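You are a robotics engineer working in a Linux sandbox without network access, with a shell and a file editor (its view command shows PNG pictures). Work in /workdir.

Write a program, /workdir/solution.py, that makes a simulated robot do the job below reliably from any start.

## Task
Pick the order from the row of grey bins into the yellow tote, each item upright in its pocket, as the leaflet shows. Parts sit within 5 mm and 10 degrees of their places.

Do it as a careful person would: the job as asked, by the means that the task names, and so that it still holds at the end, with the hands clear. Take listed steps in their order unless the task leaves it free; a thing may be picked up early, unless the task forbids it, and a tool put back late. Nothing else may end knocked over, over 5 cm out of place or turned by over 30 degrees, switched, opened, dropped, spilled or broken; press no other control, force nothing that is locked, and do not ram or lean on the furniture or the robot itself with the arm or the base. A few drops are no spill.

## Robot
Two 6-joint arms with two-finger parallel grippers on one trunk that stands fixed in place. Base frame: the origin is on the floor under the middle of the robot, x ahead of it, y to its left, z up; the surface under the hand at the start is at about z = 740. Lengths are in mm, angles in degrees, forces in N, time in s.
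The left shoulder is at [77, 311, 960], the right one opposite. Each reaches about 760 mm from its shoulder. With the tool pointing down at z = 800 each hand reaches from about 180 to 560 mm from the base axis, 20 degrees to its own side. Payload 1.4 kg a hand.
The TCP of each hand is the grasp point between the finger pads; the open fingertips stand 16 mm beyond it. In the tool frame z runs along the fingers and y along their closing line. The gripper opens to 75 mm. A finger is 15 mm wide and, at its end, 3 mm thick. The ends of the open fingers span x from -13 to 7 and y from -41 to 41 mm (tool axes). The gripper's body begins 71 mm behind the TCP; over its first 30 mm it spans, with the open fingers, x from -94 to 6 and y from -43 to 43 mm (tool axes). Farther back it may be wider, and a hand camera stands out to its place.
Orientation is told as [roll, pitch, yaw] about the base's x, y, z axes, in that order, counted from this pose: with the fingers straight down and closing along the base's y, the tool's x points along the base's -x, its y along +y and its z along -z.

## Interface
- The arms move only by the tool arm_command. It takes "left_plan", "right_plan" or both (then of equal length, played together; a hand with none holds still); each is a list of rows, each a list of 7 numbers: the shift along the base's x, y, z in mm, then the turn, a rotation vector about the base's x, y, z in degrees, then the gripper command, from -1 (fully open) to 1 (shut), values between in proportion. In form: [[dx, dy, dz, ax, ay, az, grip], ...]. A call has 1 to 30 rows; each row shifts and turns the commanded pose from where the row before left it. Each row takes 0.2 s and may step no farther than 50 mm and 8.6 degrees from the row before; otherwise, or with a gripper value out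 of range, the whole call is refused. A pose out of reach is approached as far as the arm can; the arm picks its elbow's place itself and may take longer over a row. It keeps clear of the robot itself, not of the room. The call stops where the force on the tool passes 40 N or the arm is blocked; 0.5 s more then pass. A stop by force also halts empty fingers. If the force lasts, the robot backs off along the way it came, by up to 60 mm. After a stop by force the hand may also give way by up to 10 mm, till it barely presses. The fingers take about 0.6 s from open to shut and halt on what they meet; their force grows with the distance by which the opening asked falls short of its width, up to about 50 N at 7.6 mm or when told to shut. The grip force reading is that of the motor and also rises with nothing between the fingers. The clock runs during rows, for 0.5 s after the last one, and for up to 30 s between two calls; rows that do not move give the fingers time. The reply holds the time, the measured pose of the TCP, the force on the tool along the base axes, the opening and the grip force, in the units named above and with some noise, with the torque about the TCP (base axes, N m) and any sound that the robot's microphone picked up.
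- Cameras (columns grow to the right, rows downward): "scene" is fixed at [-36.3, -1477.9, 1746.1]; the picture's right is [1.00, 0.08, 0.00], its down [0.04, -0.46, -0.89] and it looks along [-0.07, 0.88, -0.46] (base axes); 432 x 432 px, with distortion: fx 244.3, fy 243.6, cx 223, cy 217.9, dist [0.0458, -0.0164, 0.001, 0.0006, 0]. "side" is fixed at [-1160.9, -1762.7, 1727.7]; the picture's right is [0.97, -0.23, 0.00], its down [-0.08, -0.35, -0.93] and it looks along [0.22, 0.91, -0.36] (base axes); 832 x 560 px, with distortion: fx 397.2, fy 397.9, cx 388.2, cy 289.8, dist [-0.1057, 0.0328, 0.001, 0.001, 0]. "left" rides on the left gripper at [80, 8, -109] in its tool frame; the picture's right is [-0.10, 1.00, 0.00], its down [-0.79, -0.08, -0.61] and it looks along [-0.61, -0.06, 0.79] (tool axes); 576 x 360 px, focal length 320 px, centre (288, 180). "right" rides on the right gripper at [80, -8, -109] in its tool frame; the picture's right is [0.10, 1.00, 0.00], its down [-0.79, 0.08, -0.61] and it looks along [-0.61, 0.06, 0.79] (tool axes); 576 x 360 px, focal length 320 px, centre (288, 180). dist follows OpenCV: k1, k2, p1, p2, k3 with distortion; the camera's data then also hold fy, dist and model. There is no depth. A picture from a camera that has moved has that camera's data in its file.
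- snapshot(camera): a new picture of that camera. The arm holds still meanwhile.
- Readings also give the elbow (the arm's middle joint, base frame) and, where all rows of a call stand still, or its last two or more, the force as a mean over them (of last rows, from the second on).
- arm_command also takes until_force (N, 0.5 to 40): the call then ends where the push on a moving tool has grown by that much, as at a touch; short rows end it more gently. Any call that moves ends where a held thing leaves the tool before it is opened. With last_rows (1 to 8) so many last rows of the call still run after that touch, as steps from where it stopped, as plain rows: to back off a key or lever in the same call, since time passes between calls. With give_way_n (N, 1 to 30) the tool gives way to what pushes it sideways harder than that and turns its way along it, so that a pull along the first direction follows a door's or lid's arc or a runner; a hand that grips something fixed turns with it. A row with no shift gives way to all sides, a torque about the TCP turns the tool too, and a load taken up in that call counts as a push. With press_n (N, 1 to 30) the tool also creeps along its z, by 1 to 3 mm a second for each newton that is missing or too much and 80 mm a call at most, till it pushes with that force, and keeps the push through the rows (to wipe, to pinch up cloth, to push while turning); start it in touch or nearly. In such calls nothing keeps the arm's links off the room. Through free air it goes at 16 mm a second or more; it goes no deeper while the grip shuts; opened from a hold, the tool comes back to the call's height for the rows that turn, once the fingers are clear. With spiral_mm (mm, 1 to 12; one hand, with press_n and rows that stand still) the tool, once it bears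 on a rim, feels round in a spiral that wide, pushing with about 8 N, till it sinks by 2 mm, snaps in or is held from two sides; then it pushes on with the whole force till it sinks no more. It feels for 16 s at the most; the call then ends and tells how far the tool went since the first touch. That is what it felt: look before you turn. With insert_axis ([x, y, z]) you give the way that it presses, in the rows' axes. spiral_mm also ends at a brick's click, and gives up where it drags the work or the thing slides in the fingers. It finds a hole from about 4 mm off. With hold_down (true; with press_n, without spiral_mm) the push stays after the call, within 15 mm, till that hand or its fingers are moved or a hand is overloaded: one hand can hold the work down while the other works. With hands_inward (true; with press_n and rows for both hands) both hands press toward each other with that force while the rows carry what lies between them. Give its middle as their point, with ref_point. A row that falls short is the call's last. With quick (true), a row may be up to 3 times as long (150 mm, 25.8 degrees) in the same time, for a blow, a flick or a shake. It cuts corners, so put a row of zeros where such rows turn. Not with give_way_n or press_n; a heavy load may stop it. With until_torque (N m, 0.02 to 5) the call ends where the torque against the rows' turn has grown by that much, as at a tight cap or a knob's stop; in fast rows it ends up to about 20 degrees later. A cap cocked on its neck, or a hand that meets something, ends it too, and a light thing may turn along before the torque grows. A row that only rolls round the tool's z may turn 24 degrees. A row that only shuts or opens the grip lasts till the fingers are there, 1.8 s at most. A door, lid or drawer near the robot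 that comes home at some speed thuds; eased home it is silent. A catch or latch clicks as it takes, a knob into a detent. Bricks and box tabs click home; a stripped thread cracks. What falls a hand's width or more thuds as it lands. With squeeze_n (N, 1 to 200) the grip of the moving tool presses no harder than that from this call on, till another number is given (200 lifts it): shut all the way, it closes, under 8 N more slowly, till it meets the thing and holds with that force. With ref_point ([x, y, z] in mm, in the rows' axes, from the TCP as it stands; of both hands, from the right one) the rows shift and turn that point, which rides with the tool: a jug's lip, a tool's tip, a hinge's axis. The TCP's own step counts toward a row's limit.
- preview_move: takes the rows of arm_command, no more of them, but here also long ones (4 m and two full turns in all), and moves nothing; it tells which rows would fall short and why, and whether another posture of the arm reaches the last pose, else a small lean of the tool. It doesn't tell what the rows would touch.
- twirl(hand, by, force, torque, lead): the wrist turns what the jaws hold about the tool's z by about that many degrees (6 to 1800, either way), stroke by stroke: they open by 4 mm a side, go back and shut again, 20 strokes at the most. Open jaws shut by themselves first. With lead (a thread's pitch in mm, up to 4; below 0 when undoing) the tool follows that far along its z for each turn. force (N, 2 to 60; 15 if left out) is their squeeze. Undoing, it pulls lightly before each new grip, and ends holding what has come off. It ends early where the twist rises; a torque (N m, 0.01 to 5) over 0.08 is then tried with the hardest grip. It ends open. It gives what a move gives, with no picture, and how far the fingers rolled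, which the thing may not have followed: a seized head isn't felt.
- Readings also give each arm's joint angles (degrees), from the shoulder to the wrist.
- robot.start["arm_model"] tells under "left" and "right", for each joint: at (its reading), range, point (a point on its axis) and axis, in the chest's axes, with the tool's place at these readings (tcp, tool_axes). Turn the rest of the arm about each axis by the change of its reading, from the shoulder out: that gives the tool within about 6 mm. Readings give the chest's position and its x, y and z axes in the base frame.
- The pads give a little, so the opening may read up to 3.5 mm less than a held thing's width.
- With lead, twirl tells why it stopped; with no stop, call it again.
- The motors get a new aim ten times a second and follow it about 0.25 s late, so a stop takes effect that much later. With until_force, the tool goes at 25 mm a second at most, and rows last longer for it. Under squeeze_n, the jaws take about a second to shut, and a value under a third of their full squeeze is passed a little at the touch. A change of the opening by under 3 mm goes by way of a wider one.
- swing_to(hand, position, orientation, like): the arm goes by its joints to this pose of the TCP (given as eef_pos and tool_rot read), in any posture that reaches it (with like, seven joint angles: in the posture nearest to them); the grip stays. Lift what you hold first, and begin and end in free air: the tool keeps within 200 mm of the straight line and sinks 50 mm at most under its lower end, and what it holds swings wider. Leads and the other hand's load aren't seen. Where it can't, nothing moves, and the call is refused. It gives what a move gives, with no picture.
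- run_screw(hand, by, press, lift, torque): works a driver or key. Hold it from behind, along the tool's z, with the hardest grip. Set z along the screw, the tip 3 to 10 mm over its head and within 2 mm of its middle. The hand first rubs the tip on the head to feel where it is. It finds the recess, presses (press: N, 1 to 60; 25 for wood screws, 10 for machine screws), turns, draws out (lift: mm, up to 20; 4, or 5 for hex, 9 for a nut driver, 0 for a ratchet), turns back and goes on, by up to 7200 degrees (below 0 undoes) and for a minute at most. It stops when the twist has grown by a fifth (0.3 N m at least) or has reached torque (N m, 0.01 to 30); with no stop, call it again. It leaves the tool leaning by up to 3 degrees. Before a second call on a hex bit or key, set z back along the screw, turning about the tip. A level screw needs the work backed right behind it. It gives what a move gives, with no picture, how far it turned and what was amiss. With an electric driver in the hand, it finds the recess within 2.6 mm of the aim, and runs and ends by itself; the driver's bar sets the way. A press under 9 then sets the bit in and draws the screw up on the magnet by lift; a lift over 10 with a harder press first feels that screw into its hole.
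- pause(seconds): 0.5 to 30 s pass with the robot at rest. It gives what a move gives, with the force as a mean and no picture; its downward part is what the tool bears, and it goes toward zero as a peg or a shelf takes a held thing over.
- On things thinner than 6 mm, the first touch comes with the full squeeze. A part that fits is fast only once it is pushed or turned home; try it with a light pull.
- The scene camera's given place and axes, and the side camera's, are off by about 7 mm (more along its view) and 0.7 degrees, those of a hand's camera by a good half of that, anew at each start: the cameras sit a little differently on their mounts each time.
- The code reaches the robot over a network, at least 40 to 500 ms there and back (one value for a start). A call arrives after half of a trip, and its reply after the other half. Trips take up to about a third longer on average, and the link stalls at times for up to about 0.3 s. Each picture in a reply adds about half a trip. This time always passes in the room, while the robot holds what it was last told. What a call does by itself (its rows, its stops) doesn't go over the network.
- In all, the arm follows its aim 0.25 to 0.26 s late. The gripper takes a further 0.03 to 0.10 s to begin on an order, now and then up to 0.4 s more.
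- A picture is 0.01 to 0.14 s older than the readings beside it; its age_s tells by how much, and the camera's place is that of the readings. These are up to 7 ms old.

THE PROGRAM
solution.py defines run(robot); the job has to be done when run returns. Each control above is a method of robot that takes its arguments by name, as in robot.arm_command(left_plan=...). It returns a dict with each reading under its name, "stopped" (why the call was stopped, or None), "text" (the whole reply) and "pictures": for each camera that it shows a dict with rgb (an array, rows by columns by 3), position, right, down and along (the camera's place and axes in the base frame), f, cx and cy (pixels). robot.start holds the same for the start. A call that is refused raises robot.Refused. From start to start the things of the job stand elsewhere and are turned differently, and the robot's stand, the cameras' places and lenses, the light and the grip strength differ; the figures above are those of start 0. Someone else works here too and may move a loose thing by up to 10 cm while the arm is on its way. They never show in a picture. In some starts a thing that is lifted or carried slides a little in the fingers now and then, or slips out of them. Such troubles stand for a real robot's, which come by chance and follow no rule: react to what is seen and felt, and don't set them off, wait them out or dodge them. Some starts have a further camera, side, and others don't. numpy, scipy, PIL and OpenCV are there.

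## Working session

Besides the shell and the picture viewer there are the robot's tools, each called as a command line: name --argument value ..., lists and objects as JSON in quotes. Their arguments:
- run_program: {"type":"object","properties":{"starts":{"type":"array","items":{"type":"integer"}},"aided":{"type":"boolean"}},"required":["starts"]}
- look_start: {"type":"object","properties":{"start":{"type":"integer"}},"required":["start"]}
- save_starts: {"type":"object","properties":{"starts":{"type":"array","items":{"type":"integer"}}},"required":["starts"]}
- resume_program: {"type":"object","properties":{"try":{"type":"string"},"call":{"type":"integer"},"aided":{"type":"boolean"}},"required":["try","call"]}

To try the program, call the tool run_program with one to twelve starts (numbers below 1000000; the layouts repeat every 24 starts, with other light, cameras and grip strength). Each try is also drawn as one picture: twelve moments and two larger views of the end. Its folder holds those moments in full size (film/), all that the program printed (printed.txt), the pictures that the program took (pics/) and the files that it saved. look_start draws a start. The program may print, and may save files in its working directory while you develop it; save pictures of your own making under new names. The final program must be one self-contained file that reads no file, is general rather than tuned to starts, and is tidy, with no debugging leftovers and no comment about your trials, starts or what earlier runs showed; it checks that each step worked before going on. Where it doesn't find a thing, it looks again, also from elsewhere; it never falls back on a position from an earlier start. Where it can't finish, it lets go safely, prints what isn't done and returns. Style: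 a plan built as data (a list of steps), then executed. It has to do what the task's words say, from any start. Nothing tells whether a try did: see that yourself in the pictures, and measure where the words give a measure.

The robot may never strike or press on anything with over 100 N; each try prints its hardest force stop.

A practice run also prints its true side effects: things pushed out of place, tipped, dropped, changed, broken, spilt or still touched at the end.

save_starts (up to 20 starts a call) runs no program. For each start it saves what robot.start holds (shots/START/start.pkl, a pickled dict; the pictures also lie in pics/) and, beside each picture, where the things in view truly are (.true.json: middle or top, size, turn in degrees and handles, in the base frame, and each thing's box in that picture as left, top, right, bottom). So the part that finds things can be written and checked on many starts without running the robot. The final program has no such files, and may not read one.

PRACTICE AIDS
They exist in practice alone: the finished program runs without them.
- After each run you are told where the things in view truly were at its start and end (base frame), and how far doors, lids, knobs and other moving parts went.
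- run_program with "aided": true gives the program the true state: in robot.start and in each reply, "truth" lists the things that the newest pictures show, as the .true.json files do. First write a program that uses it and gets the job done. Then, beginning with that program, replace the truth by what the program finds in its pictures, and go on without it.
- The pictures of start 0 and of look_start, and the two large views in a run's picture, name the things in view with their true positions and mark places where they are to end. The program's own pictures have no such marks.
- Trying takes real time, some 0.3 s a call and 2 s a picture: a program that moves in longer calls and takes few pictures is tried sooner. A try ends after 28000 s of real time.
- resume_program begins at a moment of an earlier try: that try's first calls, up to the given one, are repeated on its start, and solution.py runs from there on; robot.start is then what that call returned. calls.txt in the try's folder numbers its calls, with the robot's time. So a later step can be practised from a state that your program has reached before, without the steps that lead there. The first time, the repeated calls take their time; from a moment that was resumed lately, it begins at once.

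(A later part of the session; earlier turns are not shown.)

```bash
cd /workdir && ls && wc -l src/*.py && cat build.sh
```

```text
__pycache__
build.sh
dev.py
ed.py
exp1.py
exp2.py
exp3.py
exp4.py
exp_fall.py
exp_head.py
hooks.py
judge.py
kin.py
lg.sh
mkexp.py
montage.py
moved.py
old
pics
pics.py
runs
shots
solution.py
src
start0
t1.py
t10.py
t11.py
t12.py
t13.py
t14.py
t15.py
t16.py
t2.py
t20.py
t21.py
t22.py
t23.py
t24.py
t25.py
t26.py
t27.py
t28.py
t3.py
t30.py
t31.py
t32.py
t33.py
t34.py
t35.py
t36.py
t37.py
t38.py
t39.py
t4.py
t40.py
t41.py
t42.py
t43.py
t44.py
t45.py
t46.py
t47.py
t48.py
t49.py
t5.py
t50.py
t51.py
t52.py
t53.py
t54.py
t55.py
t56.py
t57.py
t58.py
t59.py
t59b.py
t59c.py
t6.py
t60.py
t61.py
t62.py
t63.py
t64.py
t7.py
t70.py
t71.py
t72.py
t73.py
t74.py
t75.py
t76.py
t77.py
t78.py
t79.py
t8.py
t80.py
tmp
trk.py
vis.py
x1.py
x2.py
  241 src/a_base.py
  254 src/b_arm.py
  631 src/c_see.py
  166 src/d_plan.py
  596 src/e_job.py
 1888 total
#!/bin/bash
# build.sh -> clean solution.py ; build.sh dev -> with logging hooks
cd /workdir; cat src/[a-z]_*.py > solution.py
[ "$1" = dev ] && cat hooks.py >> solution.py
python3 -m py_compile solution.py && wc -l solution.py
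```

```bash
cd /workdir && cat src/a_base.py src/b_arm.py
```

```text
"""Pick an order from the grey bins into the pockets of the yellow tote.

The hand cameras are calibrated on the tote, the table is surveyed, and a list of steps that
follows the leaflet is carried out. Every grasp and every release is planned against a model of
what stands on the table, aimed with a fresh picture and checked afterwards.

Lengths are in mm and angles in degrees. A pose is a 4 x 4 matrix. Poses are true poses in the
base frame unless they are called "read", which is what the motors tell and are told.
"""
from collections import namedtuple
from dataclasses import dataclass
from itertools import cycle

import cv2
import numpy as np
from scipy import ndimage
from scipy.optimize import least_squares, linear_sum_assignment
from scipy.spatial.transform import Rotation, Slerp

# ---------------------------------------------------------------------------------------------
# The job
# ---------------------------------------------------------------------------------------------

# Half the footprint, the height, the hue with its tolerance, and the heights that have this hue.
Kind = namedtuple("Kind", "name half height round hue bands", defaults=(None, None))

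CAN_BANDS = ((5, 70.2), (72.5, 86))
VITAMIN = Kind("vitamin jar", (22, 22), 86, True, (27, 6), CAN_BANDS)
LIGHTS = Kind("fairy light box", (22, 22), 90, False, (214, 12), ((1, 54), (74.3, 90)))
MINT = Kind("mint tin", (22, 22), 86, True, (148, 33), CAN_BANDS)
CRAYON = Kind("crayon box", (26, 14), 92, False, (4, 8), ((2, 55.9), (76.1, 92)))
ZINC = Kind("zinc jar", (22, 22), 86, True, (266, 15), CAN_BANDS)
LIQUORICE = Kind("liquorice tin", (22, 22), 86, True)
BULB = Kind("bulb box", (21, 21), 78, False)
CHALK = Kind("chalk box", (25, 13), 84, False, (45, 6), ((1, 50.5), (69.3, 84)))
BIN = Kind("bin", (97, 72), 65, False)
TOTE = Kind("tote", (179.1, 92.9), 43.4, False, (57, 9))
FINGER = Kind("finger", None, None, False)
OTHER_GOODS = (ZINC, LIQUORICE, BULB, CHALK)

# The leaflet's steps in their order: the goods, and their pockets as (column, row). Columns
# count from the tote's middle toward the box pockets, row 1 is the one with the square pockets.
LEAFLET = (
    (VITAMIN, ((-2, 1), (-1, 1), (0, -1))),
    (LIGHTS, ((1, 1), (2, 1))),
    (MINT, ((-2, -1), (-1, -1), (0, 1))),
    (CRAYON, ((1, -1), (2, -1))),
)
ORDERED_GOODS = tuple(kind for kind, _ in LEAFLET)
POCKETS = {pocket: kind for kind, pockets in LEAFLET for pocket in pockets}

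TABLE = 740.0
BIN_FLOOR = 4.0                 # heights are above the table
BIN_WALL = 7.0
POCKET_PITCH = (69.0, 43.0)
POCKET_PLAY = 1.8
POCKET_FLOOR = 6.2
FOAM_TOP = 34.1
CHAMFER = 3.1
TOTE_INSIDE = (172.6, 85.95)


class Failure(Exception):
    """A step did not work."""


@dataclass(eq=False)
class Thing:
    """Something on the table, with the pose of the middle of its foot.

    A thing counts as fallen unless it stands on the table, in a bin or in its pocket.
    """
    kind: Kind
    pose: np.ndarray
    pocket: tuple = None
    fallen: bool = False

    @property
    def xy(self):
        return self.pose[:2, 3]

    @property
    def yaw(self):
        return yaw_of(self.pose)


# ---------------------------------------------------------------------------------------------
# Geometry
# ---------------------------------------------------------------------------------------------

def turn(axis, angle):
    """The pose that turns about axis 0, 1 or 2; the angle may be an array."""
    angle = np.radians(angle)
    pose = np.tile(np.eye(4), np.shape(angle) + (1, 1))
    i, j = (axis + 1) % 3, (axis + 2) % 3
    pose[..., i, i] = pose[..., j, j] = np.cos(angle)
    pose[..., j, i] = np.sin(angle)
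    pose[..., i, j] = -np.sin(angle)
    return pose


def shift(x=0.0, y=0.0, z=0.0):
    offset = np.stack(np.broadcast_arrays(x, y, z), -1)
    pose = np.tile(np.eye(4), offset.shape[:-1] + (1, 1))
    pose[..., :3, 3] = offset
    return pose


def nudge(six):
    """The pose made of a shift and a rotation vector."""
    pose = np.eye(4)
    pose[:3, 3] = six[:3]
    pose[:3, :3] = cv2.Rodrigues(np.radians(np.asarray(six[3:6], float)))[0]
    return pose


def six_of(pose):
    return np.concatenate([pose[..., :3, 3],
                           Rotation.from_matrix(pose[..., :3, :3]).as_rotvec(degrees=True)], -1)


def inverse(pose):
    return np.linalg.inv(pose)


def carry(pose, points):
    return points @ np.swapaxes(pose[..., :3, :3], -1, -2) + pose[..., None, :3, 3]


def yaw_of(pose):
    return np.degrees(np.arctan2(pose[..., 1, 0], pose[..., 0, 0]))


def tilt_of(pose):
    return np.degrees(np.arccos(np.clip(pose[..., 2, 2], -1, 1)))


def apart(pose, other):
    return np.linalg.norm(pose[:3, 3] - other[:3, 3])


def wrap(angle, period=360.0):
    return (angle + period / 2) % period - period / 2


def standing(x, y, z, yaw):
    return shift(x, y, z) @ turn(2, yaw)


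def at_height(pose, z):
    return shift(z=z - pose[2, 3]) @ pose


def tool_pose(x, y, z, heading, lean):
    """The fingers close level and lean from straight down toward the heading."""
    return standing(x, y, z, heading) @ turn(1, 180.0 - np.asarray(lean))


def middle_of(thing):
    return thing.pose @ shift(z=thing.kind.height / 2)


def period_of(kind):
    """The least turn about its own axis that leaves a thing's shape as it is; fine steps if round."""
    return 10.0 if kind.round else 90.0 if kind.half[0] == kind.half[1] else 180.0


def outline_distance(kind, points):
    """Signed distance of points, given in a thing's own frame, from its outline."""
    if kind.round:
        return np.hypot(points[..., 0], points[..., 1]) - kind.half[0]
    return box_distance(abs(points[..., 0]) - kind.half[0], abs(points[..., 1]) - kind.half[1])


def box_distance(a, b):
    return np.hypot(np.maximum(a, 0), np.maximum(b, 0)) + np.minimum(np.maximum(a, b), 0)


def solid_distance(thing, points):
    """Signed distance of points from a thing; bins and the tote are hollow."""
    local = (points - thing.pose[:3, 3]) @ thing.pose[:3, :3]
    side, height = outline_distance(thing.kind, local), local[..., 2]
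    above = height - thing.kind.height
    if thing.kind not in (BIN, TOTE):
        return box_distance(side, np.maximum(above, -height))
    rim = box_distance(abs(side + BIN_WALL / 2) - BIN_WALL / 2, above)
    return np.minimum(rim, box_distance(side, height - (FOAM_TOP if thing.kind is TOTE else BIN_FLOOR)))


def pocket_pose(tote_pose, pocket):
    return tote_pose @ shift(pocket[0] * POCKET_PITCH[0], pocket[1] * POCKET_PITCH[1], POCKET_FLOOR)


# ---------------------------------------------------------------------------------------------
# The arm's model. Joints: heading, shoulder, elbow, wrist pitch, wrist side, roll.
# ---------------------------------------------------------------------------------------------

SHOULDER_OUT, UPPER_ARM, FOREARM, ELBOW_BEND = 20.0, 264.0, 252.25, 13.76
WRIST, HAND, CRANK = 74.0, 166.3, 44.0
JOINT_LOW = np.array([-120.0, -88.0, 30.0, -88.0, -88.0, -118.0])
JOINT_HIGH = np.array([120.0, 118.0, 175.0, 88.0, 88.0, 118.0])
FULL_OPENING = 75.0

# A finger in the tool frame: the x of its front and back edge, and its thickness, along z.
FINGER_Z = (16, 8, 0, -12, -21, -30, -42, -53)
FINGER_FRONT = 7.0
FINGER_BACK = (-12, -20, -28, -35, -41, -47, -57, -85)
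FINGER_THICKNESS = (2.5, 3.5, 4.5, 6.5, 10, 14, 18.5, 23)
# Likewise for the outline of its end, as it shows in the hand's camera: z, back edge, thickness.
FINGER_OUTLINE = ((-30, -40.0, 12.9), (-12, -28.7, 5.7), (0, -21.3, 3.6), (8, -14.9, 2.2), (16, -7.5, 0.3))
FINGER_PAD = 0.7


def forward_kinematics(q):
    """The tool's pose, from the point where the first joint's axis is at shoulder height."""
    heading, shoulder, elbow, pitch, side, roll = np.moveaxis(q, -1, 0)
    return (turn(2, heading) @ shift(SHOULDER_OUT) @ turn(1, shoulder) @ shift(z=UPPER_ARM)
            @ turn(1, elbow - ELBOW_BEND) @ shift(z=FOREARM) @ turn(1, pitch + ELBOW_BEND)
            @ shift(z=WRIST) @ turn(0, -side) @ turn(2, roll) @ shift(CRANK, 0, HAND))


def inverse_kinematics(pose):
    """The joints for a pose; beyond reach the elbow reads less than straight."""
    x, z = pose[..., :3, 0], pose[..., :3, 2]
    wrist = pose[..., :3, 3] - HAND * z - CRANK * x
    heading = np.arctan2(wrist[..., 1], wrist[..., 0])
    out = np.stack([np.cos(heading), np.sin(heading), 0 * heading], -1)
    side = np.arcsin(np.clip(z[..., 1] * out[..., 0] - z[..., 0] * out[..., 1], -1, 1))
    slope = np.arctan2((z * out).sum(-1), z[..., 2]) % (2 * np.pi)
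    far = (wrist * out).sum(-1) - SHOULDER_OUT - WRIST * np.sin(slope)
    high = wrist[..., 2] - WRIST * np.cos(slope)
    cosine = (far ** 2 + high ** 2 - UPPER_ARM ** 2 - FOREARM ** 2) / (2 * UPPER_ARM * FOREARM)
    bend = np.arccos(np.clip(cosine, -1, 1))
    shoulder = np.arctan2(far, high) - np.arctan2(FOREARM * np.sin(bend),
                                                  UPPER_ARM + FOREARM * np.cos(bend))
    level = np.cos(slope)[..., None] * out - np.sin(slope)[..., None] * np.array([0, 0, 1.0])
    roll = np.arctan2((x * np.cross(z, level)).sum(-1), (x * level).sum(-1))
    q = np.degrees(np.stack([heading, shoulder, bend, slope - shoulder - bend, side, roll], -1))
    q[..., 2] += ELBOW_BEND - 100 * np.maximum(cosine - 1, 0)
    q[..., 3] -= ELBOW_BEND
    return q


def gravity_torques(q):
    """What the arm's own weight puts on the shoulder, elbow, wrist pitch and wrist side, in N m."""
    _, shoulder, elbow, pitch, side, _ = np.moveaxis(np.radians(q), -1, 0)
    slope = shoulder + elbow + pitch
    at_pitch = np.sin(slope) * (0.94 + 0.45 * np.cos(side))
    at_elbow = at_pitch + 5.1 * np.sin(shoulder + elbow - np.radians(ELBOW_BEND))
    return np.stack([at_elbow + 8.4 * np.sin(shoulder), at_elbow, at_pitch,
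                     -0.45 * np.cos(slope) * np.sin(side)], -1)


# The right arm's joints where the readings are adjusted to tell the TCP's place truly.
ADJUSTED_AT = np.array([5.0, 35.0, 63.0, 82.0, 0.0, 0.0])
# How the true arm differs from its readings, as expected values and their spreads.
OFFSETS, SAG, FOOT, MOUNT = slice(0, 6), slice(6, 10), slice(10, 16), slice(16, 22)
FLAWS_EXPECTED = np.array([0, 0, 0, 0, 0, 0, 0.05, 0.1, 0.5, 0.8,
                           0, 0, 0, 0, -0.9, 0, 0, 0, 0, 0, 0, 0])
FLAWS_SPREAD = np.array([1, 1.5, 1.5, 3, 2, 3.5, 0.05, 0.25, 0.25, 0.8,
                         2, 2, 1.5, 0.3, 0.5, 0.1, 2.5, 2.5, 5, 0.4, 0.4, 0.4])

ROW_SHIFT, ROW_TURN, MOST_ROWS = 40.0, 7.0, 30
ROW_STRETCH = 0.07              # a nearly straight elbow strays from its reading unless it goes slowly
CARRY_HEIGHT = 942.0            # of the TCP, with a load clear of everything on the table
SQUEEZE = 30.0
TOUCHES = (10.0, 15.0, 21.0)    # the pushes that count as a touch, tried in turn
SHARES = np.linspace(0, 1, 49)  # how a path is sampled

# The robot's stand and an arm's foot, with the room that the robot keeps from them.
STAND = Thing(Kind("stand", (181, 431), 876, False), np.eye(4))
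ARM_FOOT = Kind("arm foot", (82, 82), 1000, True)


def camera_pose(data):
    pose = shift(*data["position"])
    axes = np.array([data["right"], data["down"], data["along"]], float).T
    pose[:3, :3] = Rotation.from_matrix(axes).as_matrix()
    return pose


def steps_between(reads):
    """The shifts and turns that lead from each of these poses to the next."""
    turns = reads[1:, :3, :3] @ np.swapaxes(reads[:-1, :3, :3], 1, 2)
    return np.hstack([np.diff(reads[:, :3, 3], axis=0), Rotation.from_matrix(turns).as_rotvec(degrees=True)])


def play(arms, paths, **options):
    """Lead arms along paths of read poses, together; gives the reason if the robot stopped."""
    steps = np.array([steps_between(path) for path in paths])
    sizes = (np.linalg.norm(steps.reshape(len(paths), -1, 2, 3), axis=3) / (ROW_SHIFT, ROW_TURN)).max((0, 2))
    for arm, path in zip(arms, paths):
        bends = np.clip(arm.read_joints(path)[:, 2] - ELBOW_BEND, 14.0, 90.0)
        sizes = np.maximum(sizes, abs(np.diff(1 / np.sin(np.radians(bends)))) / ROW_STRETCH)
    effort = np.concatenate([[0.0], np.cumsum(sizes + 1e-6)])
    marks = np.linspace(0, effort[-1], int(effort[-1]) + 2)
    plans = {}
    for arm, path in zip(arms, paths):
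        reads = shift(*(np.interp(marks, effort, values) for values in path[:, :3, 3].T))
        reads[:, :3, :3] = Slerp(effort, Rotation.from_matrix(path[:, :3, :3]))(marks).as_matrix()
        plans[f"{arm.name}_plan"] = [[*row, arm.grip] for row in steps_between(reads).tolist() + [[0.0] * 6]]
    for first in range(0, len(marks), MOST_ROWS):
        reply = arms[0].robot.arm_command(**{name: rows[first:first + MOST_ROWS] for name, rows in plans.items()},
                                          **options)
        for arm in arms:
            arm.reply = reply
        if reply["stopped"]:
            return reply["stopped"]
    return None


class Arm:
    """One arm with its gripper and its camera, moved in true poses."""

    def __init__(self, robot, name):
        self.robot, self.name = robot, name
        self.side = 1 if name == "left" else -1
        self.base = shift(60.0, 300.0 * self.side, 960.0)
        self.flaws = FLAWS_EXPECTED.copy()
        self.reply = robot.start
        self.mount = inverse(self.read_pose()) @ camera_pose(robot.start["pictures"][name])
        self.opening = FULL_OPENING
        self.load = None
        self.keep_out = 0.0
        self.misgivings = []            # tool poses at which something went wrong
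        self.first_picture = Picture(self, robot.start["pictures"][name])

    def reading(self, name):
        return self.reply[f"{self.name}_{name}"]

    def read_pose(self):
        roll, pitch, yaw = self.reading("tool_rot")
        return (shift(*self.reading("eef_pos")) @ turn(2, yaw) @ turn(1, pitch) @ turn(0, roll)
                @ turn(1, 180.0))

    def read_joints(self, read_pose):
        return inverse_kinematics(inverse(self.base) @ read_pose)

    @staticmethod
    def joint_errors(q, flaws):
        errors = flaws[OFFSETS] + np.zeros_like(q)
        errors[..., 1:5] += flaws[SAG] * gravity_torques(q)
        return errors

    def foot(self, flaws):
        """Where an arm with these flaws seems to be mounted."""
        q, tilt = ADJUSTED_AT * (-self.side, 1, 1, 1, 1, 1), nudge(flaws[FOOT])
        read, true = forward_kinematics(np.array([q, q + self.joint_errors(q, flaws)]))
        return self.base @ shift(*(read - tilt @ true + tilt)[:3, 3]) @ tilt

    def tool_at(self, q, flaws=None):
        flaws = self.flaws if flaws is None else flaws
        return self.foot(flaws) @ forward_kinematics(q + self.joint_errors(q, flaws))

    def camera_at(self, q, flaws=None):
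        flaws = self.flaws if flaws is None else flaws
        return self.tool_at(q, flaws) @ self.mount @ nudge(flaws[MOUNT])

    def joints_for(self, pose):
        """What the joints have to read for the tool to be at this pose."""
        true = inverse_kinematics(inverse(self.foot(self.flaws)) @ pose)
        return true - self.joint_errors(true - self.flaws[OFFSETS], self.flaws)

    def elbow_room(self, pose, q):
        """How much straighter the elbow may get, both as it reads and as it truly is."""
        return np.minimum(q[..., 2], inverse_kinematics(inverse(self.base) @ pose)[..., 2]) - JOINT_LOW[2]

    def joint_room(self, pose):
        """How far the joints are from their limits at this pose; below 0 it is out of reach."""
        q = self.joints_for(pose)
        return np.minimum(np.minimum(q - JOINT_LOW, JOINT_HIGH - q).min(-1), self.elbow_room(pose, q))

    def body_room(self, poses):
        """How much closer the robot would let the hand come to its own body."""
        reads = self.base @ forward_kinematics(self.joints_for(poses))
        points = carry(reads, np.array([(88, 9 * self.side, -120), (-4, 58, -61), (-4, -58, -61), (0, 0, 10)]))
        parts = (STAND, Thing(ARM_FOOT, at_height(self.base, 0.0)))
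        return np.min([solid_distance(part, points) for part in parts], (0, -1)) - self.keep_out

    def bearing(self, xy):
        """The heading and the distance of a place, from the first joint's axis."""
        x, y = np.moveaxis(xy - self.base[:2, 3], -1, 0)
        return np.degrees(np.arctan2(y, x)), np.hypot(x, y)

    def polar_pose(self, heading, distance, z, lean, twist=0.0):
        x, y = (self.base @ turn(2, heading) @ shift(distance))[:2, 3]
        return tool_pose(x, y, z, heading + twist, lean)

    @property
    def pose(self):
        return self.tool_at(self.read_joints(self.read_pose()))

    @property
    def grip(self):
        return 1 - 2 * self.opening / FULL_OPENING

    def reachable(self, poses):
        """The poses, each leaned outward as little as it takes to be within reach.

        They lean about the foot of the load, which so keeps to its way.
        """
        pivots = (poses @ inverse(self.load.hold) if self.load else poses)[:, None, :3, 3]
        frames = standing(*np.moveaxis(pivots, -1, 0), self.bearing(pivots[..., :2])[0])
        leaned = frames @ turn(1, -np.arange(0.0, 30.0, 0.5)) @ inverse(frames) @ poses[:, None]
        q = self.joints_for(leaned)
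        room = np.minimum(self.elbow_room(leaned, q), JOINT_HIGH[3] - q[..., 3])
        margins = np.interp(poses[:, None, 2, 3], (CARRY_HEIGHT - 70, CARRY_HEIGHT - 10), (0.5, 7.0))
        return leaned[np.arange(len(poses)), np.minimum(room, margins).argmax(1)]

    def path_through(self, poses):
        reads = self.base @ forward_kinematics(self.joints_for(self.reachable(poses)))
        reads[0] = self.read_pose()
        return reads

    def line(self, goal):
        start = self.pose
        turned = Rotation.from_matrix(start[:3, :3].T @ goal[:3, :3]).as_rotvec()
        poses = shift(*np.outer(goal[:3, 3] - start[:3, 3], SHARES)) @ start
        poses[:, :3, :3] = start[:3, :3] @ Rotation.from_rotvec(np.outer(SHARES, turned)).as_matrix()
        return self.path_through(poses)

    def arc(self, goal):
        """A path by the joints, which never sinks below the straight line."""
        start, end = self.read_joints(self.read_pose()), self.joints_for(self.reachable(goal[None])[0])
        poses = self.tool_at(start + np.outer(SHARES, end - start))
        heights = poses[:, 2, 3]
        poses[:, 2, 3] = np.maximum(heights, heights[0] + SHARES * (heights[-1] - heights[0]))
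        return self.path_through(poses)

    def follow(self, path, **options):
        stopped = play([self], [path], **options)
        if "the robot's body" in self.reply["text"]:
            self.keep_out += 4.0
        if self.load and self.reading("width") < 0.5 * self.load.width:
            self.load, dropped = None, self.load
            raise Failure(f"the {dropped.thing.kind.name} slipped out of the fingers")
        return stopped

    def go(self, path):
        stopped = self.follow(path)
        if stopped or apart(self.read_pose(), path[-1]) > 35:
            raise Failure(f"the {self.name} arm did not arrive ({stopped or 'it fell short'})")

    def feel_to(self, goal):
        """Go straight to a pose, slowly and no farther than a touch; gives the distance left.

        The joints' friction can feel like a touch, so a stop is tried with a firmer push.
        """
        for touch in TOUCHES:
            if not self.follow(self.line(goal), until_force=touch) or apart(self.pose, goal) < 3.0:
                break
        return apart(self.pose, goal)

    def settle(self, goal, within=0.8):
        """Go straight to a pose, and make up for what the soft joints stay behind."""
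        for _ in range(4):
            miss = six_of(inverse(goal) @ self.pose)
            if np.linalg.norm(miss[:3]) < within and np.linalg.norm(miss[3:]) < within / 2:
                return
            self.go(self.line(goal))

    def rise(self):
        """Straight up; an arm that has been pressing on something stays low at the first go."""
        for _ in range(2):
            if self.pose[2, 3] < CARRY_HEIGHT - 15:
                self.go(self.line(at_height(self.pose, CARRY_HEIGHT)))

    def travel(self, goal):
        """Up, across and down to a pose."""
        self.rise()
        self.go(self.arc(at_height(goal, max(goal[2, 3], CARRY_HEIGHT))))
        if goal[2, 3] < CARRY_HEIGHT:
            self.go(self.line(goal))

    def set_fingers(self, opening):
        self.opening = float(opening)
        rows = [[0.0] * 6 + [self.grip]] * 3
        self.reply = self.robot.arm_command(**{f"{self.name}_plan": rows}, squeeze_n=SQUEEZE)

    def look(self):
        """A picture; one that is taken as a joint slips is off, so two in a row have to agree."""
        shots = []
        while len(shots) < 2 or (len(shots) < 10 and not alike(shots[-2]["rgb"], shots[-1]["rgb"])):
            shots.append(self.robot.snapshot(camera=self.name)["pictures"][self.name])
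        return Picture(self, {**shots[-1], "rgb": np.mean([shot["rgb"] for shot in shots[-2:]], 0)})

    def view_of(self, place, twist=0.0, least_lean=0.0):
        """A pose from which the camera looks down on a place as steeply as the arm can."""
        heading, distance = self.bearing(place[:2])
        z, leans = CARRY_HEIGHT + 3, np.arange(least_lean, 60.0, 2.0)
        cameras = tool_pose(0.0, 0.0, z, 0.0, leans) @ self.mount
        ahead = cameras[:, 0, 3] + (cameras[:, 2, 3] - place[2]) * np.tan(np.radians(leans + 24))
        poses = np.array([self.polar_pose(heading, max(distance - gap, 200.0), z, lean, twist)
                          for gap, lean in zip(ahead, leans)])
        return poses[np.minimum(self.joint_room(poses), 10.0).argmax()]
```

```bash
cd /workdir && sed -n 1,330p src/c_see.py
```

```text
# ---------------------------------------------------------------------------------------------
# Pictures
# ---------------------------------------------------------------------------------------------

def white_balanced(rgb):
    image = cv2.GaussianBlur(rgb.astype(np.float32), (0, 0), 0.6)
    sample = image[::4, ::4].reshape(-1, 3)
    sample = sample[sample.sum(1) > 120]
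    white = np.ones(3, np.float32)
    for limit in (0.35, 0.15, 0.08):
        grey = sample[np.ptp(sample / white, axis=1) < limit * (sample / white).max(1)]
        if len(grey) > 50:
            white = np.median(grey / grey.mean(1, keepdims=True), 0)
    return image / white


def alike(rgb, other):
    """Whether two pictures show the same to within a pixel, whatever their brightness."""
    change = np.subtract(*(np.log(cv2.GaussianBlur(image.mean(2), (0, 0), 1.5) + 20) for image in (rgb, other)))
    return np.quantile(abs(change - cv2.GaussianBlur(change, (0, 0), 5)), 0.995) < 0.08


def tint_of(rgb, kind):
    """How much of this kind's colour each pixel has; that of a finger is darkness."""
    if kind is FINGER:
        return 60 * np.maximum(6 - np.log(rgb.mean(-1) + 10), 0)
    hue, tolerance = np.radians(kind.hue, dtype=np.float32)
    a = rgb[..., 0] - (rgb[..., 1] + rgb[..., 2]) / 2
    b = (rgb[..., 1] - rgb[..., 2]) * 0.866
    along, across = a * np.cos(hue) + b * np.sin(hue), abs(b * np.cos(hue) - a * np.sin(hue))
    return np.maximum(along - 4 * np.maximum(across - np.tan(tolerance) * abs(along), 0), 0)


def sample(image, pixels):
    x, y = np.moveaxis(np.clip(pixels, -1e4, 1e4).astype(np.float32), -1, 0)
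    if not x.size:
        return np.zeros(x.shape + image.shape[2:])
    return cv2.remap(image, np.atleast_2d(x), np.atleast_2d(y), cv2.INTER_LINEAR,
                     borderMode=cv2.BORDER_REPLICATE).reshape(x.shape + image.shape[2:])


class Picture:
    """A hand camera's picture, and where the arm was for it."""

    def __init__(self, arm, data):
        self.arm = arm
        self.joints = arm.read_joints(camera_pose(data) @ inverse(arm.mount))
        self.focal, self.centre = data["f"], np.array([data["cx"], data["cy"]]) - 0.5
        self.rgb = white_balanced(data["rgb"])
        self.opening = arm.reading("width")
        self.tints = {}

    @property
    def camera(self):
        return self.arm.camera_at(self.joints)

    @property
    def tool(self):
        return self.arm.tool_at(self.joints)

    def project(self, points, pose):
        """The pixels of points; pose is that of their frame in the camera's."""
        seen = points @ pose[:3, :3].T + pose[:3, 3]
        return self.focal * seen[..., :2] / np.maximum(seen[..., 2:], 1.0) + self.centre

    def tint(self, kind):
        if kind not in self.tints:
            self.tints[kind] = tint_of(self.rgb, kind)
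        return self.tints[kind]

    def free(self, margin):
        """1 where the picture shows the room, 0 at its border and within margin of the hand."""
        mask = np.zeros(self.rgb.shape[:2], np.uint8)
        mask[3:-3, 3:-3] = 1
        parts = [[(x, y, -64) for x in (8, -94) for y in (-62, 62)]]
        for sign in (-1, 1):
            parts.append([(x, sign * (self.opening / 2 + y), z)
                          for z, back, thickness in zip(FINGER_Z, FINGER_BACK, FINGER_THICKNESS)
                          for x in (FINGER_FRONT, back) for y in (0, thickness)])
        for part in parts:
            pixels = self.project(np.array(part, float), inverse(self.camera) @ self.tool)
            hull = cv2.convexHull(pixels.round().astype(np.int32))
            cv2.fillConvexPoly(mask, hull, 0)
            cv2.polylines(mask, [hull], True, 0, 2 * margin + 1)
        return mask.astype(np.float32)


# ---------------------------------------------------------------------------------------------
# Fitting the edges of a thing to a picture
# ---------------------------------------------------------------------------------------------

UP = np.array([0.0, 0.0, 1.0])

# Points on a thing's edges, their normals in the picture, and the pixels where they were found.
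Sighting = namedtuple("Sighting", "picture points normals found")
# A fitted pose, the share of the visible edges that were found, and those edges.
Fit = namedtuple("Fit", "pose match sighting")

# How far a thing may be from where it is believed to be, as shifts and turns.
ANYWHERE_NEAR = np.array([30, 30, 20, 5, 5, 5.0])
ON_THE_TABLE = np.array([15, 15, 1.0, 0.3, 0.3, 6])
IN_THE_FINGERS = np.array([12, 1.5, 12, 1.5, 12, 2])
IN_A_POCKET = np.array([5, 5, 4.5, 2, 2, 3])
AS_AIMED = np.array([5, 5, 1.5, 0.3, 0.3, 3])
CLOSE_BY = np.array([3, 3, 2, 0.3, 0.3, 0.5])
TUMBLED = np.array([8, 8, 8, 8, 8, 8.0])


def best_of(fits):
    return max(fits, key=lambda fit: fit.match)


def outline(kind, step, grow=0.0):
    """Points around a thing's footprint, in their order, and the outward normals there."""
    a, b = np.add(kind.half, grow)
    if kind.round:
        angles = np.linspace(0, 360, int(2 * np.pi * a / step), endpoint=False)
        normals = turn(2, angles)[:, :3, 0]
        return a * normals, normals
    points, normals = [], []
    for quarter, (out, along) in enumerate(((a, b), (b, a), (a, b), (b, a))):
        normal, tangent = turn(2, 90.0 * quarter)[:3, :2].T
        spread = np.linspace(-along, along, int(2 * along / step) + 1)
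        points += [out * normal + place * tangent for place in spread]
        normals += [normal] * len(spread)
    return np.array(points), np.array(normals)


def goods_edges(kind, eye):
    """Where the colour ends, seen from eye: points, their tangents, and directions away from it."""
    points, normals = outline(kind, 3.0)
    tangents = np.cross(UP, normals)
    ahead = ((eye - points) * normals).sum(1)
    facing = ahead > 0
    steepness = (eye[2] - kind.height) / np.linalg.norm(eye - kind.height * UP)
    top = (facing != (steepness > 0)) & ~(-0.05 < steepness < 0.4)      # seen flat on, a top shines grey
    edges = [(points[top] + kind.height * UP, tangents[top], normals[top] + UP)]
    (foot, below), (above, _) = kind.bands
    for height, away in ((foot, -UP), (below, UP), (above, -UP)):
        plain = ahead > 0.3 * (height != foot) * np.linalg.norm(eye - points - height * UP, axis=1)
        edges.append(np.broadcast_arrays(points[plain] + height * UP, tangents[plain], away))
    heights = np.concatenate([np.arange(low + 2.0, high, 3.0) for low, high in kind.bands])[:, None]
    for index in np.flatnonzero(facing != np.roll(facing, 1)):
        away = normals[index] + normals[index - 1]
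        faded = away * (0.2 if kind.round else 0.65)        # the colour ends just short of the side
        edges.append(np.broadcast_arrays(points[index] - faded + heights * UP, UP, away))
    return [np.concatenate(part) for part in zip(*edges)]


def tote_edges(eye):
    """Likewise for the tote's yellow: its rim, and what shows of the floors of its pockets."""
    def ray_at(points, height):
        return points + (eye - points) * ((height - points[:, 2:]) / (eye[2] - points[:, 2:]))

    edges = []

    def add(points, away, keep):
        edges.append((points[keep], np.cross(UP, away[keep]), away[keep]))

    inside = TOTE._replace(half=TOTE_INSIDE)
    lip = FOAM_TOP - CHAMFER
    for pocket, kind in POCKETS.items():
        middle = pocket_pose(np.eye(4), pocket)[:3, 3] * (1, 1, 0)
        for height, grow in ((POCKET_FLOOR, 0.0), (lip, 0.0), (FOAM_TOP, CHAMFER)):
            points, normals = outline(kind, 5.0, POCKET_PLAY + grow)
            points = points + middle + height * UP
            at_floor, at_lip, at_top = (outline_distance(kind, ray_at(points, level) - middle) - POCKET_PLAY
                                        for level in (POCKET_FLOOR, lip, FOAM_TOP))
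            add(points, normals, (np.maximum(np.maximum(at_floor, at_lip), at_top - CHAMFER) < 0.01)
                & (np.minimum(at_floor, at_lip) < -2)
                & (outline_distance(inside, ray_at(points, TOTE.height)) < -3))
    points, normals = outline(inside, 6.0)
    facing = ((eye - points) * normals).sum(1)
    add(points + TOTE.height * UP, -normals, facing > 0)
    add(points + FOAM_TOP * UP, -normals, facing < -10)
    points, normals = outline(TOTE, 6.0)
    add(points + TOTE.height * UP, normals, ((eye - points) * normals).sum(1) < -5)
    return [np.concatenate(part) for part in zip(*edges)]


def finger_edges():
    """Likewise for a finger whose inner face lies at y = 0."""
    z = np.arange(-28.0, 15.0, 2.0)
    nodes, backs, thicknesses = np.transpose(FINGER_OUTLINE)
    inner = np.c_[np.interp(z, nodes, backs), 0 * z, z]
    outer = np.c_[FINGER_FRONT + 0 * z, np.interp(z, nodes, thicknesses), z]
    return (np.vstack([inner, outer]), np.vstack([np.gradient(inner, axis=0), np.gradient(outer, axis=0)]),
            np.repeat([[0.0, -1.0, 0.0], [0.0, 1.0, 0.0]], len(z), 0))


def hidden(points, eye, things):
    """Which points lie behind one of the things, seen from eye."""
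    covered = np.zeros(len(points), bool)
    for thing in things:
        start, end = carry(inverse(thing.pose), points), carry(inverse(thing.pose), eye[None])
        below = thing.kind.height - start[:, 2]
        share = np.clip(below / np.maximum(end[:, 2] - start[:, 2], 1e-3), 0, 1)
        ray = start + (end - start) * (np.linspace(0, 1, 16)[:, None] * share)[..., None]
        within = (outline_distance(thing.kind, ray) < 1.0) & (ray[..., 2] > -1)
        covered |= (within != within[0]).any(0)
    return covered


def visible_edges(picture, thing, others, held=False):
    """The thing's edge points that the picture should show, their pixels and their normals."""
    camera = picture.camera
    view = inverse(camera) @ thing.pose
    eye = inverse(view)[:3, 3]
    points, tangents, away = (tote_edges(eye) if thing.kind is TOTE else
                              finger_edges() if thing.kind is FINGER else goods_edges(thing.kind, eye))
    pixels = picture.project(points, view)
    normals = (picture.project(points + 0.1 * tangents, view) - pixels)[:, ::-1] * (1, -1)
    normals *= np.sign((normals * (picture.project(points + 0.1 * away, view) - pixels)).sum(1))[:, None]
    normals /= np.linalg.norm(normals, axis=1, keepdims=True) + 1e-12
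    keep = (abs(pixels - picture.centre) < picture.centre - 3).all(1)
    if not held:
        keep &= sample(picture.free(3), pixels) > 0.5
    if thing.pocket:
        keep &= points[:, 2] > FOAM_TOP
    if thing.kind is TOTE:
        for other in others:
            if other.pocket:
                keep &= outline_distance(other.kind, points - pocket_pose(np.eye(4), other.pocket)[:3, 3]) > 8
    keep &= ~hidden(carry(thing.pose, points), camera[:3, 3], [other for other in others if other is not thing])
    return points[keep], pixels[keep], normals[keep]


def best_slide(tint, pixels, normals, reach):
    """The shift in the picture, up to reach, that puts the points on the edges of a colour."""
    soft = cv2.GaussianBlur(np.sqrt(tint), (0, 0), 1.5)
    slope = np.dstack([cv2.Sobel(soft, -1, 1, 0), cv2.Sobel(soft, -1, 0, 1)])
    steps = np.linspace(-reach, reach, 2 * int(reach / 1.5) + 1)
    slides = np.stack(np.meshgrid(steps, steps), -1).reshape(-1, 2)
    scores = -np.tanh((sample(slope, pixels + slides[:, None]) * normals).sum(-1) / 6).sum(1)
    return slides[scores.argmax()]


def find_edges(tint, pixels, normals, reach):
    """Where the colour ends along each normal, and whether it does so within reach."""
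    steps = np.arange(-reach - 1, reach + 1.01, 0.5)
    lines, along = pixels[:, None] + normals[:, None] * steps[:, None], normals[:, None, ::-1] * (1, -1)
    values = np.mean([sample(tint, lines + aside * along) for aside in (-1, 0, 1)], 0)
    drops, steps = values[:, :-2] - values[:, 2:], steps[1:-1]
    best = np.clip((drops * (1 - 0.5 * (steps / (reach + 1)) ** 2)).argmax(1), 1, len(steps) - 2)
    before, peak, after = (drops[np.arange(len(best)), best + k] for k in (-1, 0, 1))
    offset = steps[best] + np.clip(0.25 * (before - after) / np.minimum(before - 2 * peak + after, -1e-6), -0.5, 0.5)
    return pixels + normals * (offset[:, None] - 0.1), (peak > 1.5) & (peak > 0.97 * np.maximum(before, after))


def misses(sighting, view):
    """How far, in pixels, the edges were found from where they should be."""
    return ((sighting.picture.project(sighting.points, view) - sighting.found) * sighting.normals).sum(1)


def softened(errors, scale):
    return errors / np.sqrt(1 + (errors / scale) ** 2)


def trace(picture, thing, others, spread, reach, held=False):
    """Fit a thing's pose to a picture; it may change by about spread, in the tool's axes if held."""
    pivot = picture.tool if held else shift(*thing.pose[:3, 3])
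    rest, to_camera, tint = inverse(pivot) @ thing.pose, inverse(picture.camera), picture.tint(thing.kind)
    fitted, change = Thing(thing.kind, thing.pose, thing.pocket), np.zeros(6)
    others = [other for other in others if other is not thing]
    zoom = 1.0 if thing.kind in (TOTE, FINGER) else max(220 / apart(picture.camera, middle_of(thing)), 1.0)
    for stage, near in enumerate(zoom * np.array([7.0, 5.0, 3.0, 2.0])):
        points, pixels, normals = visible_edges(picture, fitted, others, held)
        if len(points) < 20:
            return Fit(thing.pose, 0.0, None)
        if stage == 0:
            pixels = pixels + best_slide(tint, pixels, normals, reach)
        found, sure = find_edges(tint, pixels, normals, near)
        sighting = Sighting(picture, points[sure], normals[sure], found[sure])

        def residuals(change, scale):
            errors = misses(sighting, to_camera @ pivot @ nudge(change * spread) @ rest)
            return np.concatenate([softened(errors, scale), change])

        for scale in (50.0, near / 3)[stage > 0:]:
            change = least_squares(residuals, change, args=(scale,), method="lm").x
        fitted.pose = pivot @ nudge(change * spread) @ rest
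    good = abs(misses(sighting, to_camera @ fitted.pose)) < zoom
    return Fit(fitted.pose, good.sum() / len(points), Sighting(picture, *(part[good] for part in sighting[1:])))


def sight_fingers(picture):
    """Sightings of the open fingers, with their points in the tool frame."""
    sightings = []
    for sign in (-1, 1):
        place = np.diag([1.0, sign, 1.0, 1.0]) @ shift(y=picture.opening / 2 + FINGER_PAD)
        fit = trace(picture, Thing(FINGER, picture.tool @ place), [], FLAWS_SPREAD[MOUNT], 20, held=True)
        if fit.match > 0.7:
            sightings.append(fit.sighting._replace(points=carry(place, fit.sighting.points)))
    return sightings


def calibrate(arms, tote, sightings, fingers):
    """Find the arms' flaws and the tote's place that explain the sightings of tote and fingers."""
    def unpack(values):
        flaws = FLAWS_EXPECTED + values[3:].reshape(len(arms), -1) * FLAWS_SPREAD
        return tote.pose @ standing(20 * values[0], 20 * values[1], 0.0, 5 * values[2]), flaws

    def residuals(values, scale):
        pose, flaws = unpack(values)
        parts = [values[3:], 0.01 * values[:3]]
        for arm, its_flaws in zip(arms, flaws):
            own = [sighting for sighting in sightings if sighting.picture.arm is arm]
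            if own:
                cameras = arm.camera_at(np.array([sighting.picture.joints for sighting in own]), its_flaws)
                parts += [softened(misses(sighting, view), scale)
                          for sighting, view in zip(own, inverse(cameras) @ pose)]
            view = inverse(arm.mount @ nudge(its_flaws[MOUNT]))
            parts += [softened(misses(sighting, view), scale) for sighting in fingers if sighting.picture.arm is arm]
        return np.concatenate(parts)

    values = np.concatenate([np.zeros(3), *((arm.flaws - FLAWS_EXPECTED) / FLAWS_SPREAD for arm in arms)])
    for scale in (50.0, 1.5):
        values = least_squares(residuals, values, args=(scale,), method="lm", ftol=1e-3).x
    tote.pose, flaws = unpack(values)
    for arm, its_flaws in zip(arms, flaws):
        arm.flaws = its_flaws


def trace_held(picture, thing, others):
    """Fit a thing in the fingers, which may have sunk and turned between them."""
    def fit_from(pose):
        return trace(picture, Thing(thing.kind, pose), others, IN_THE_FINGERS, 14, held=True)
```

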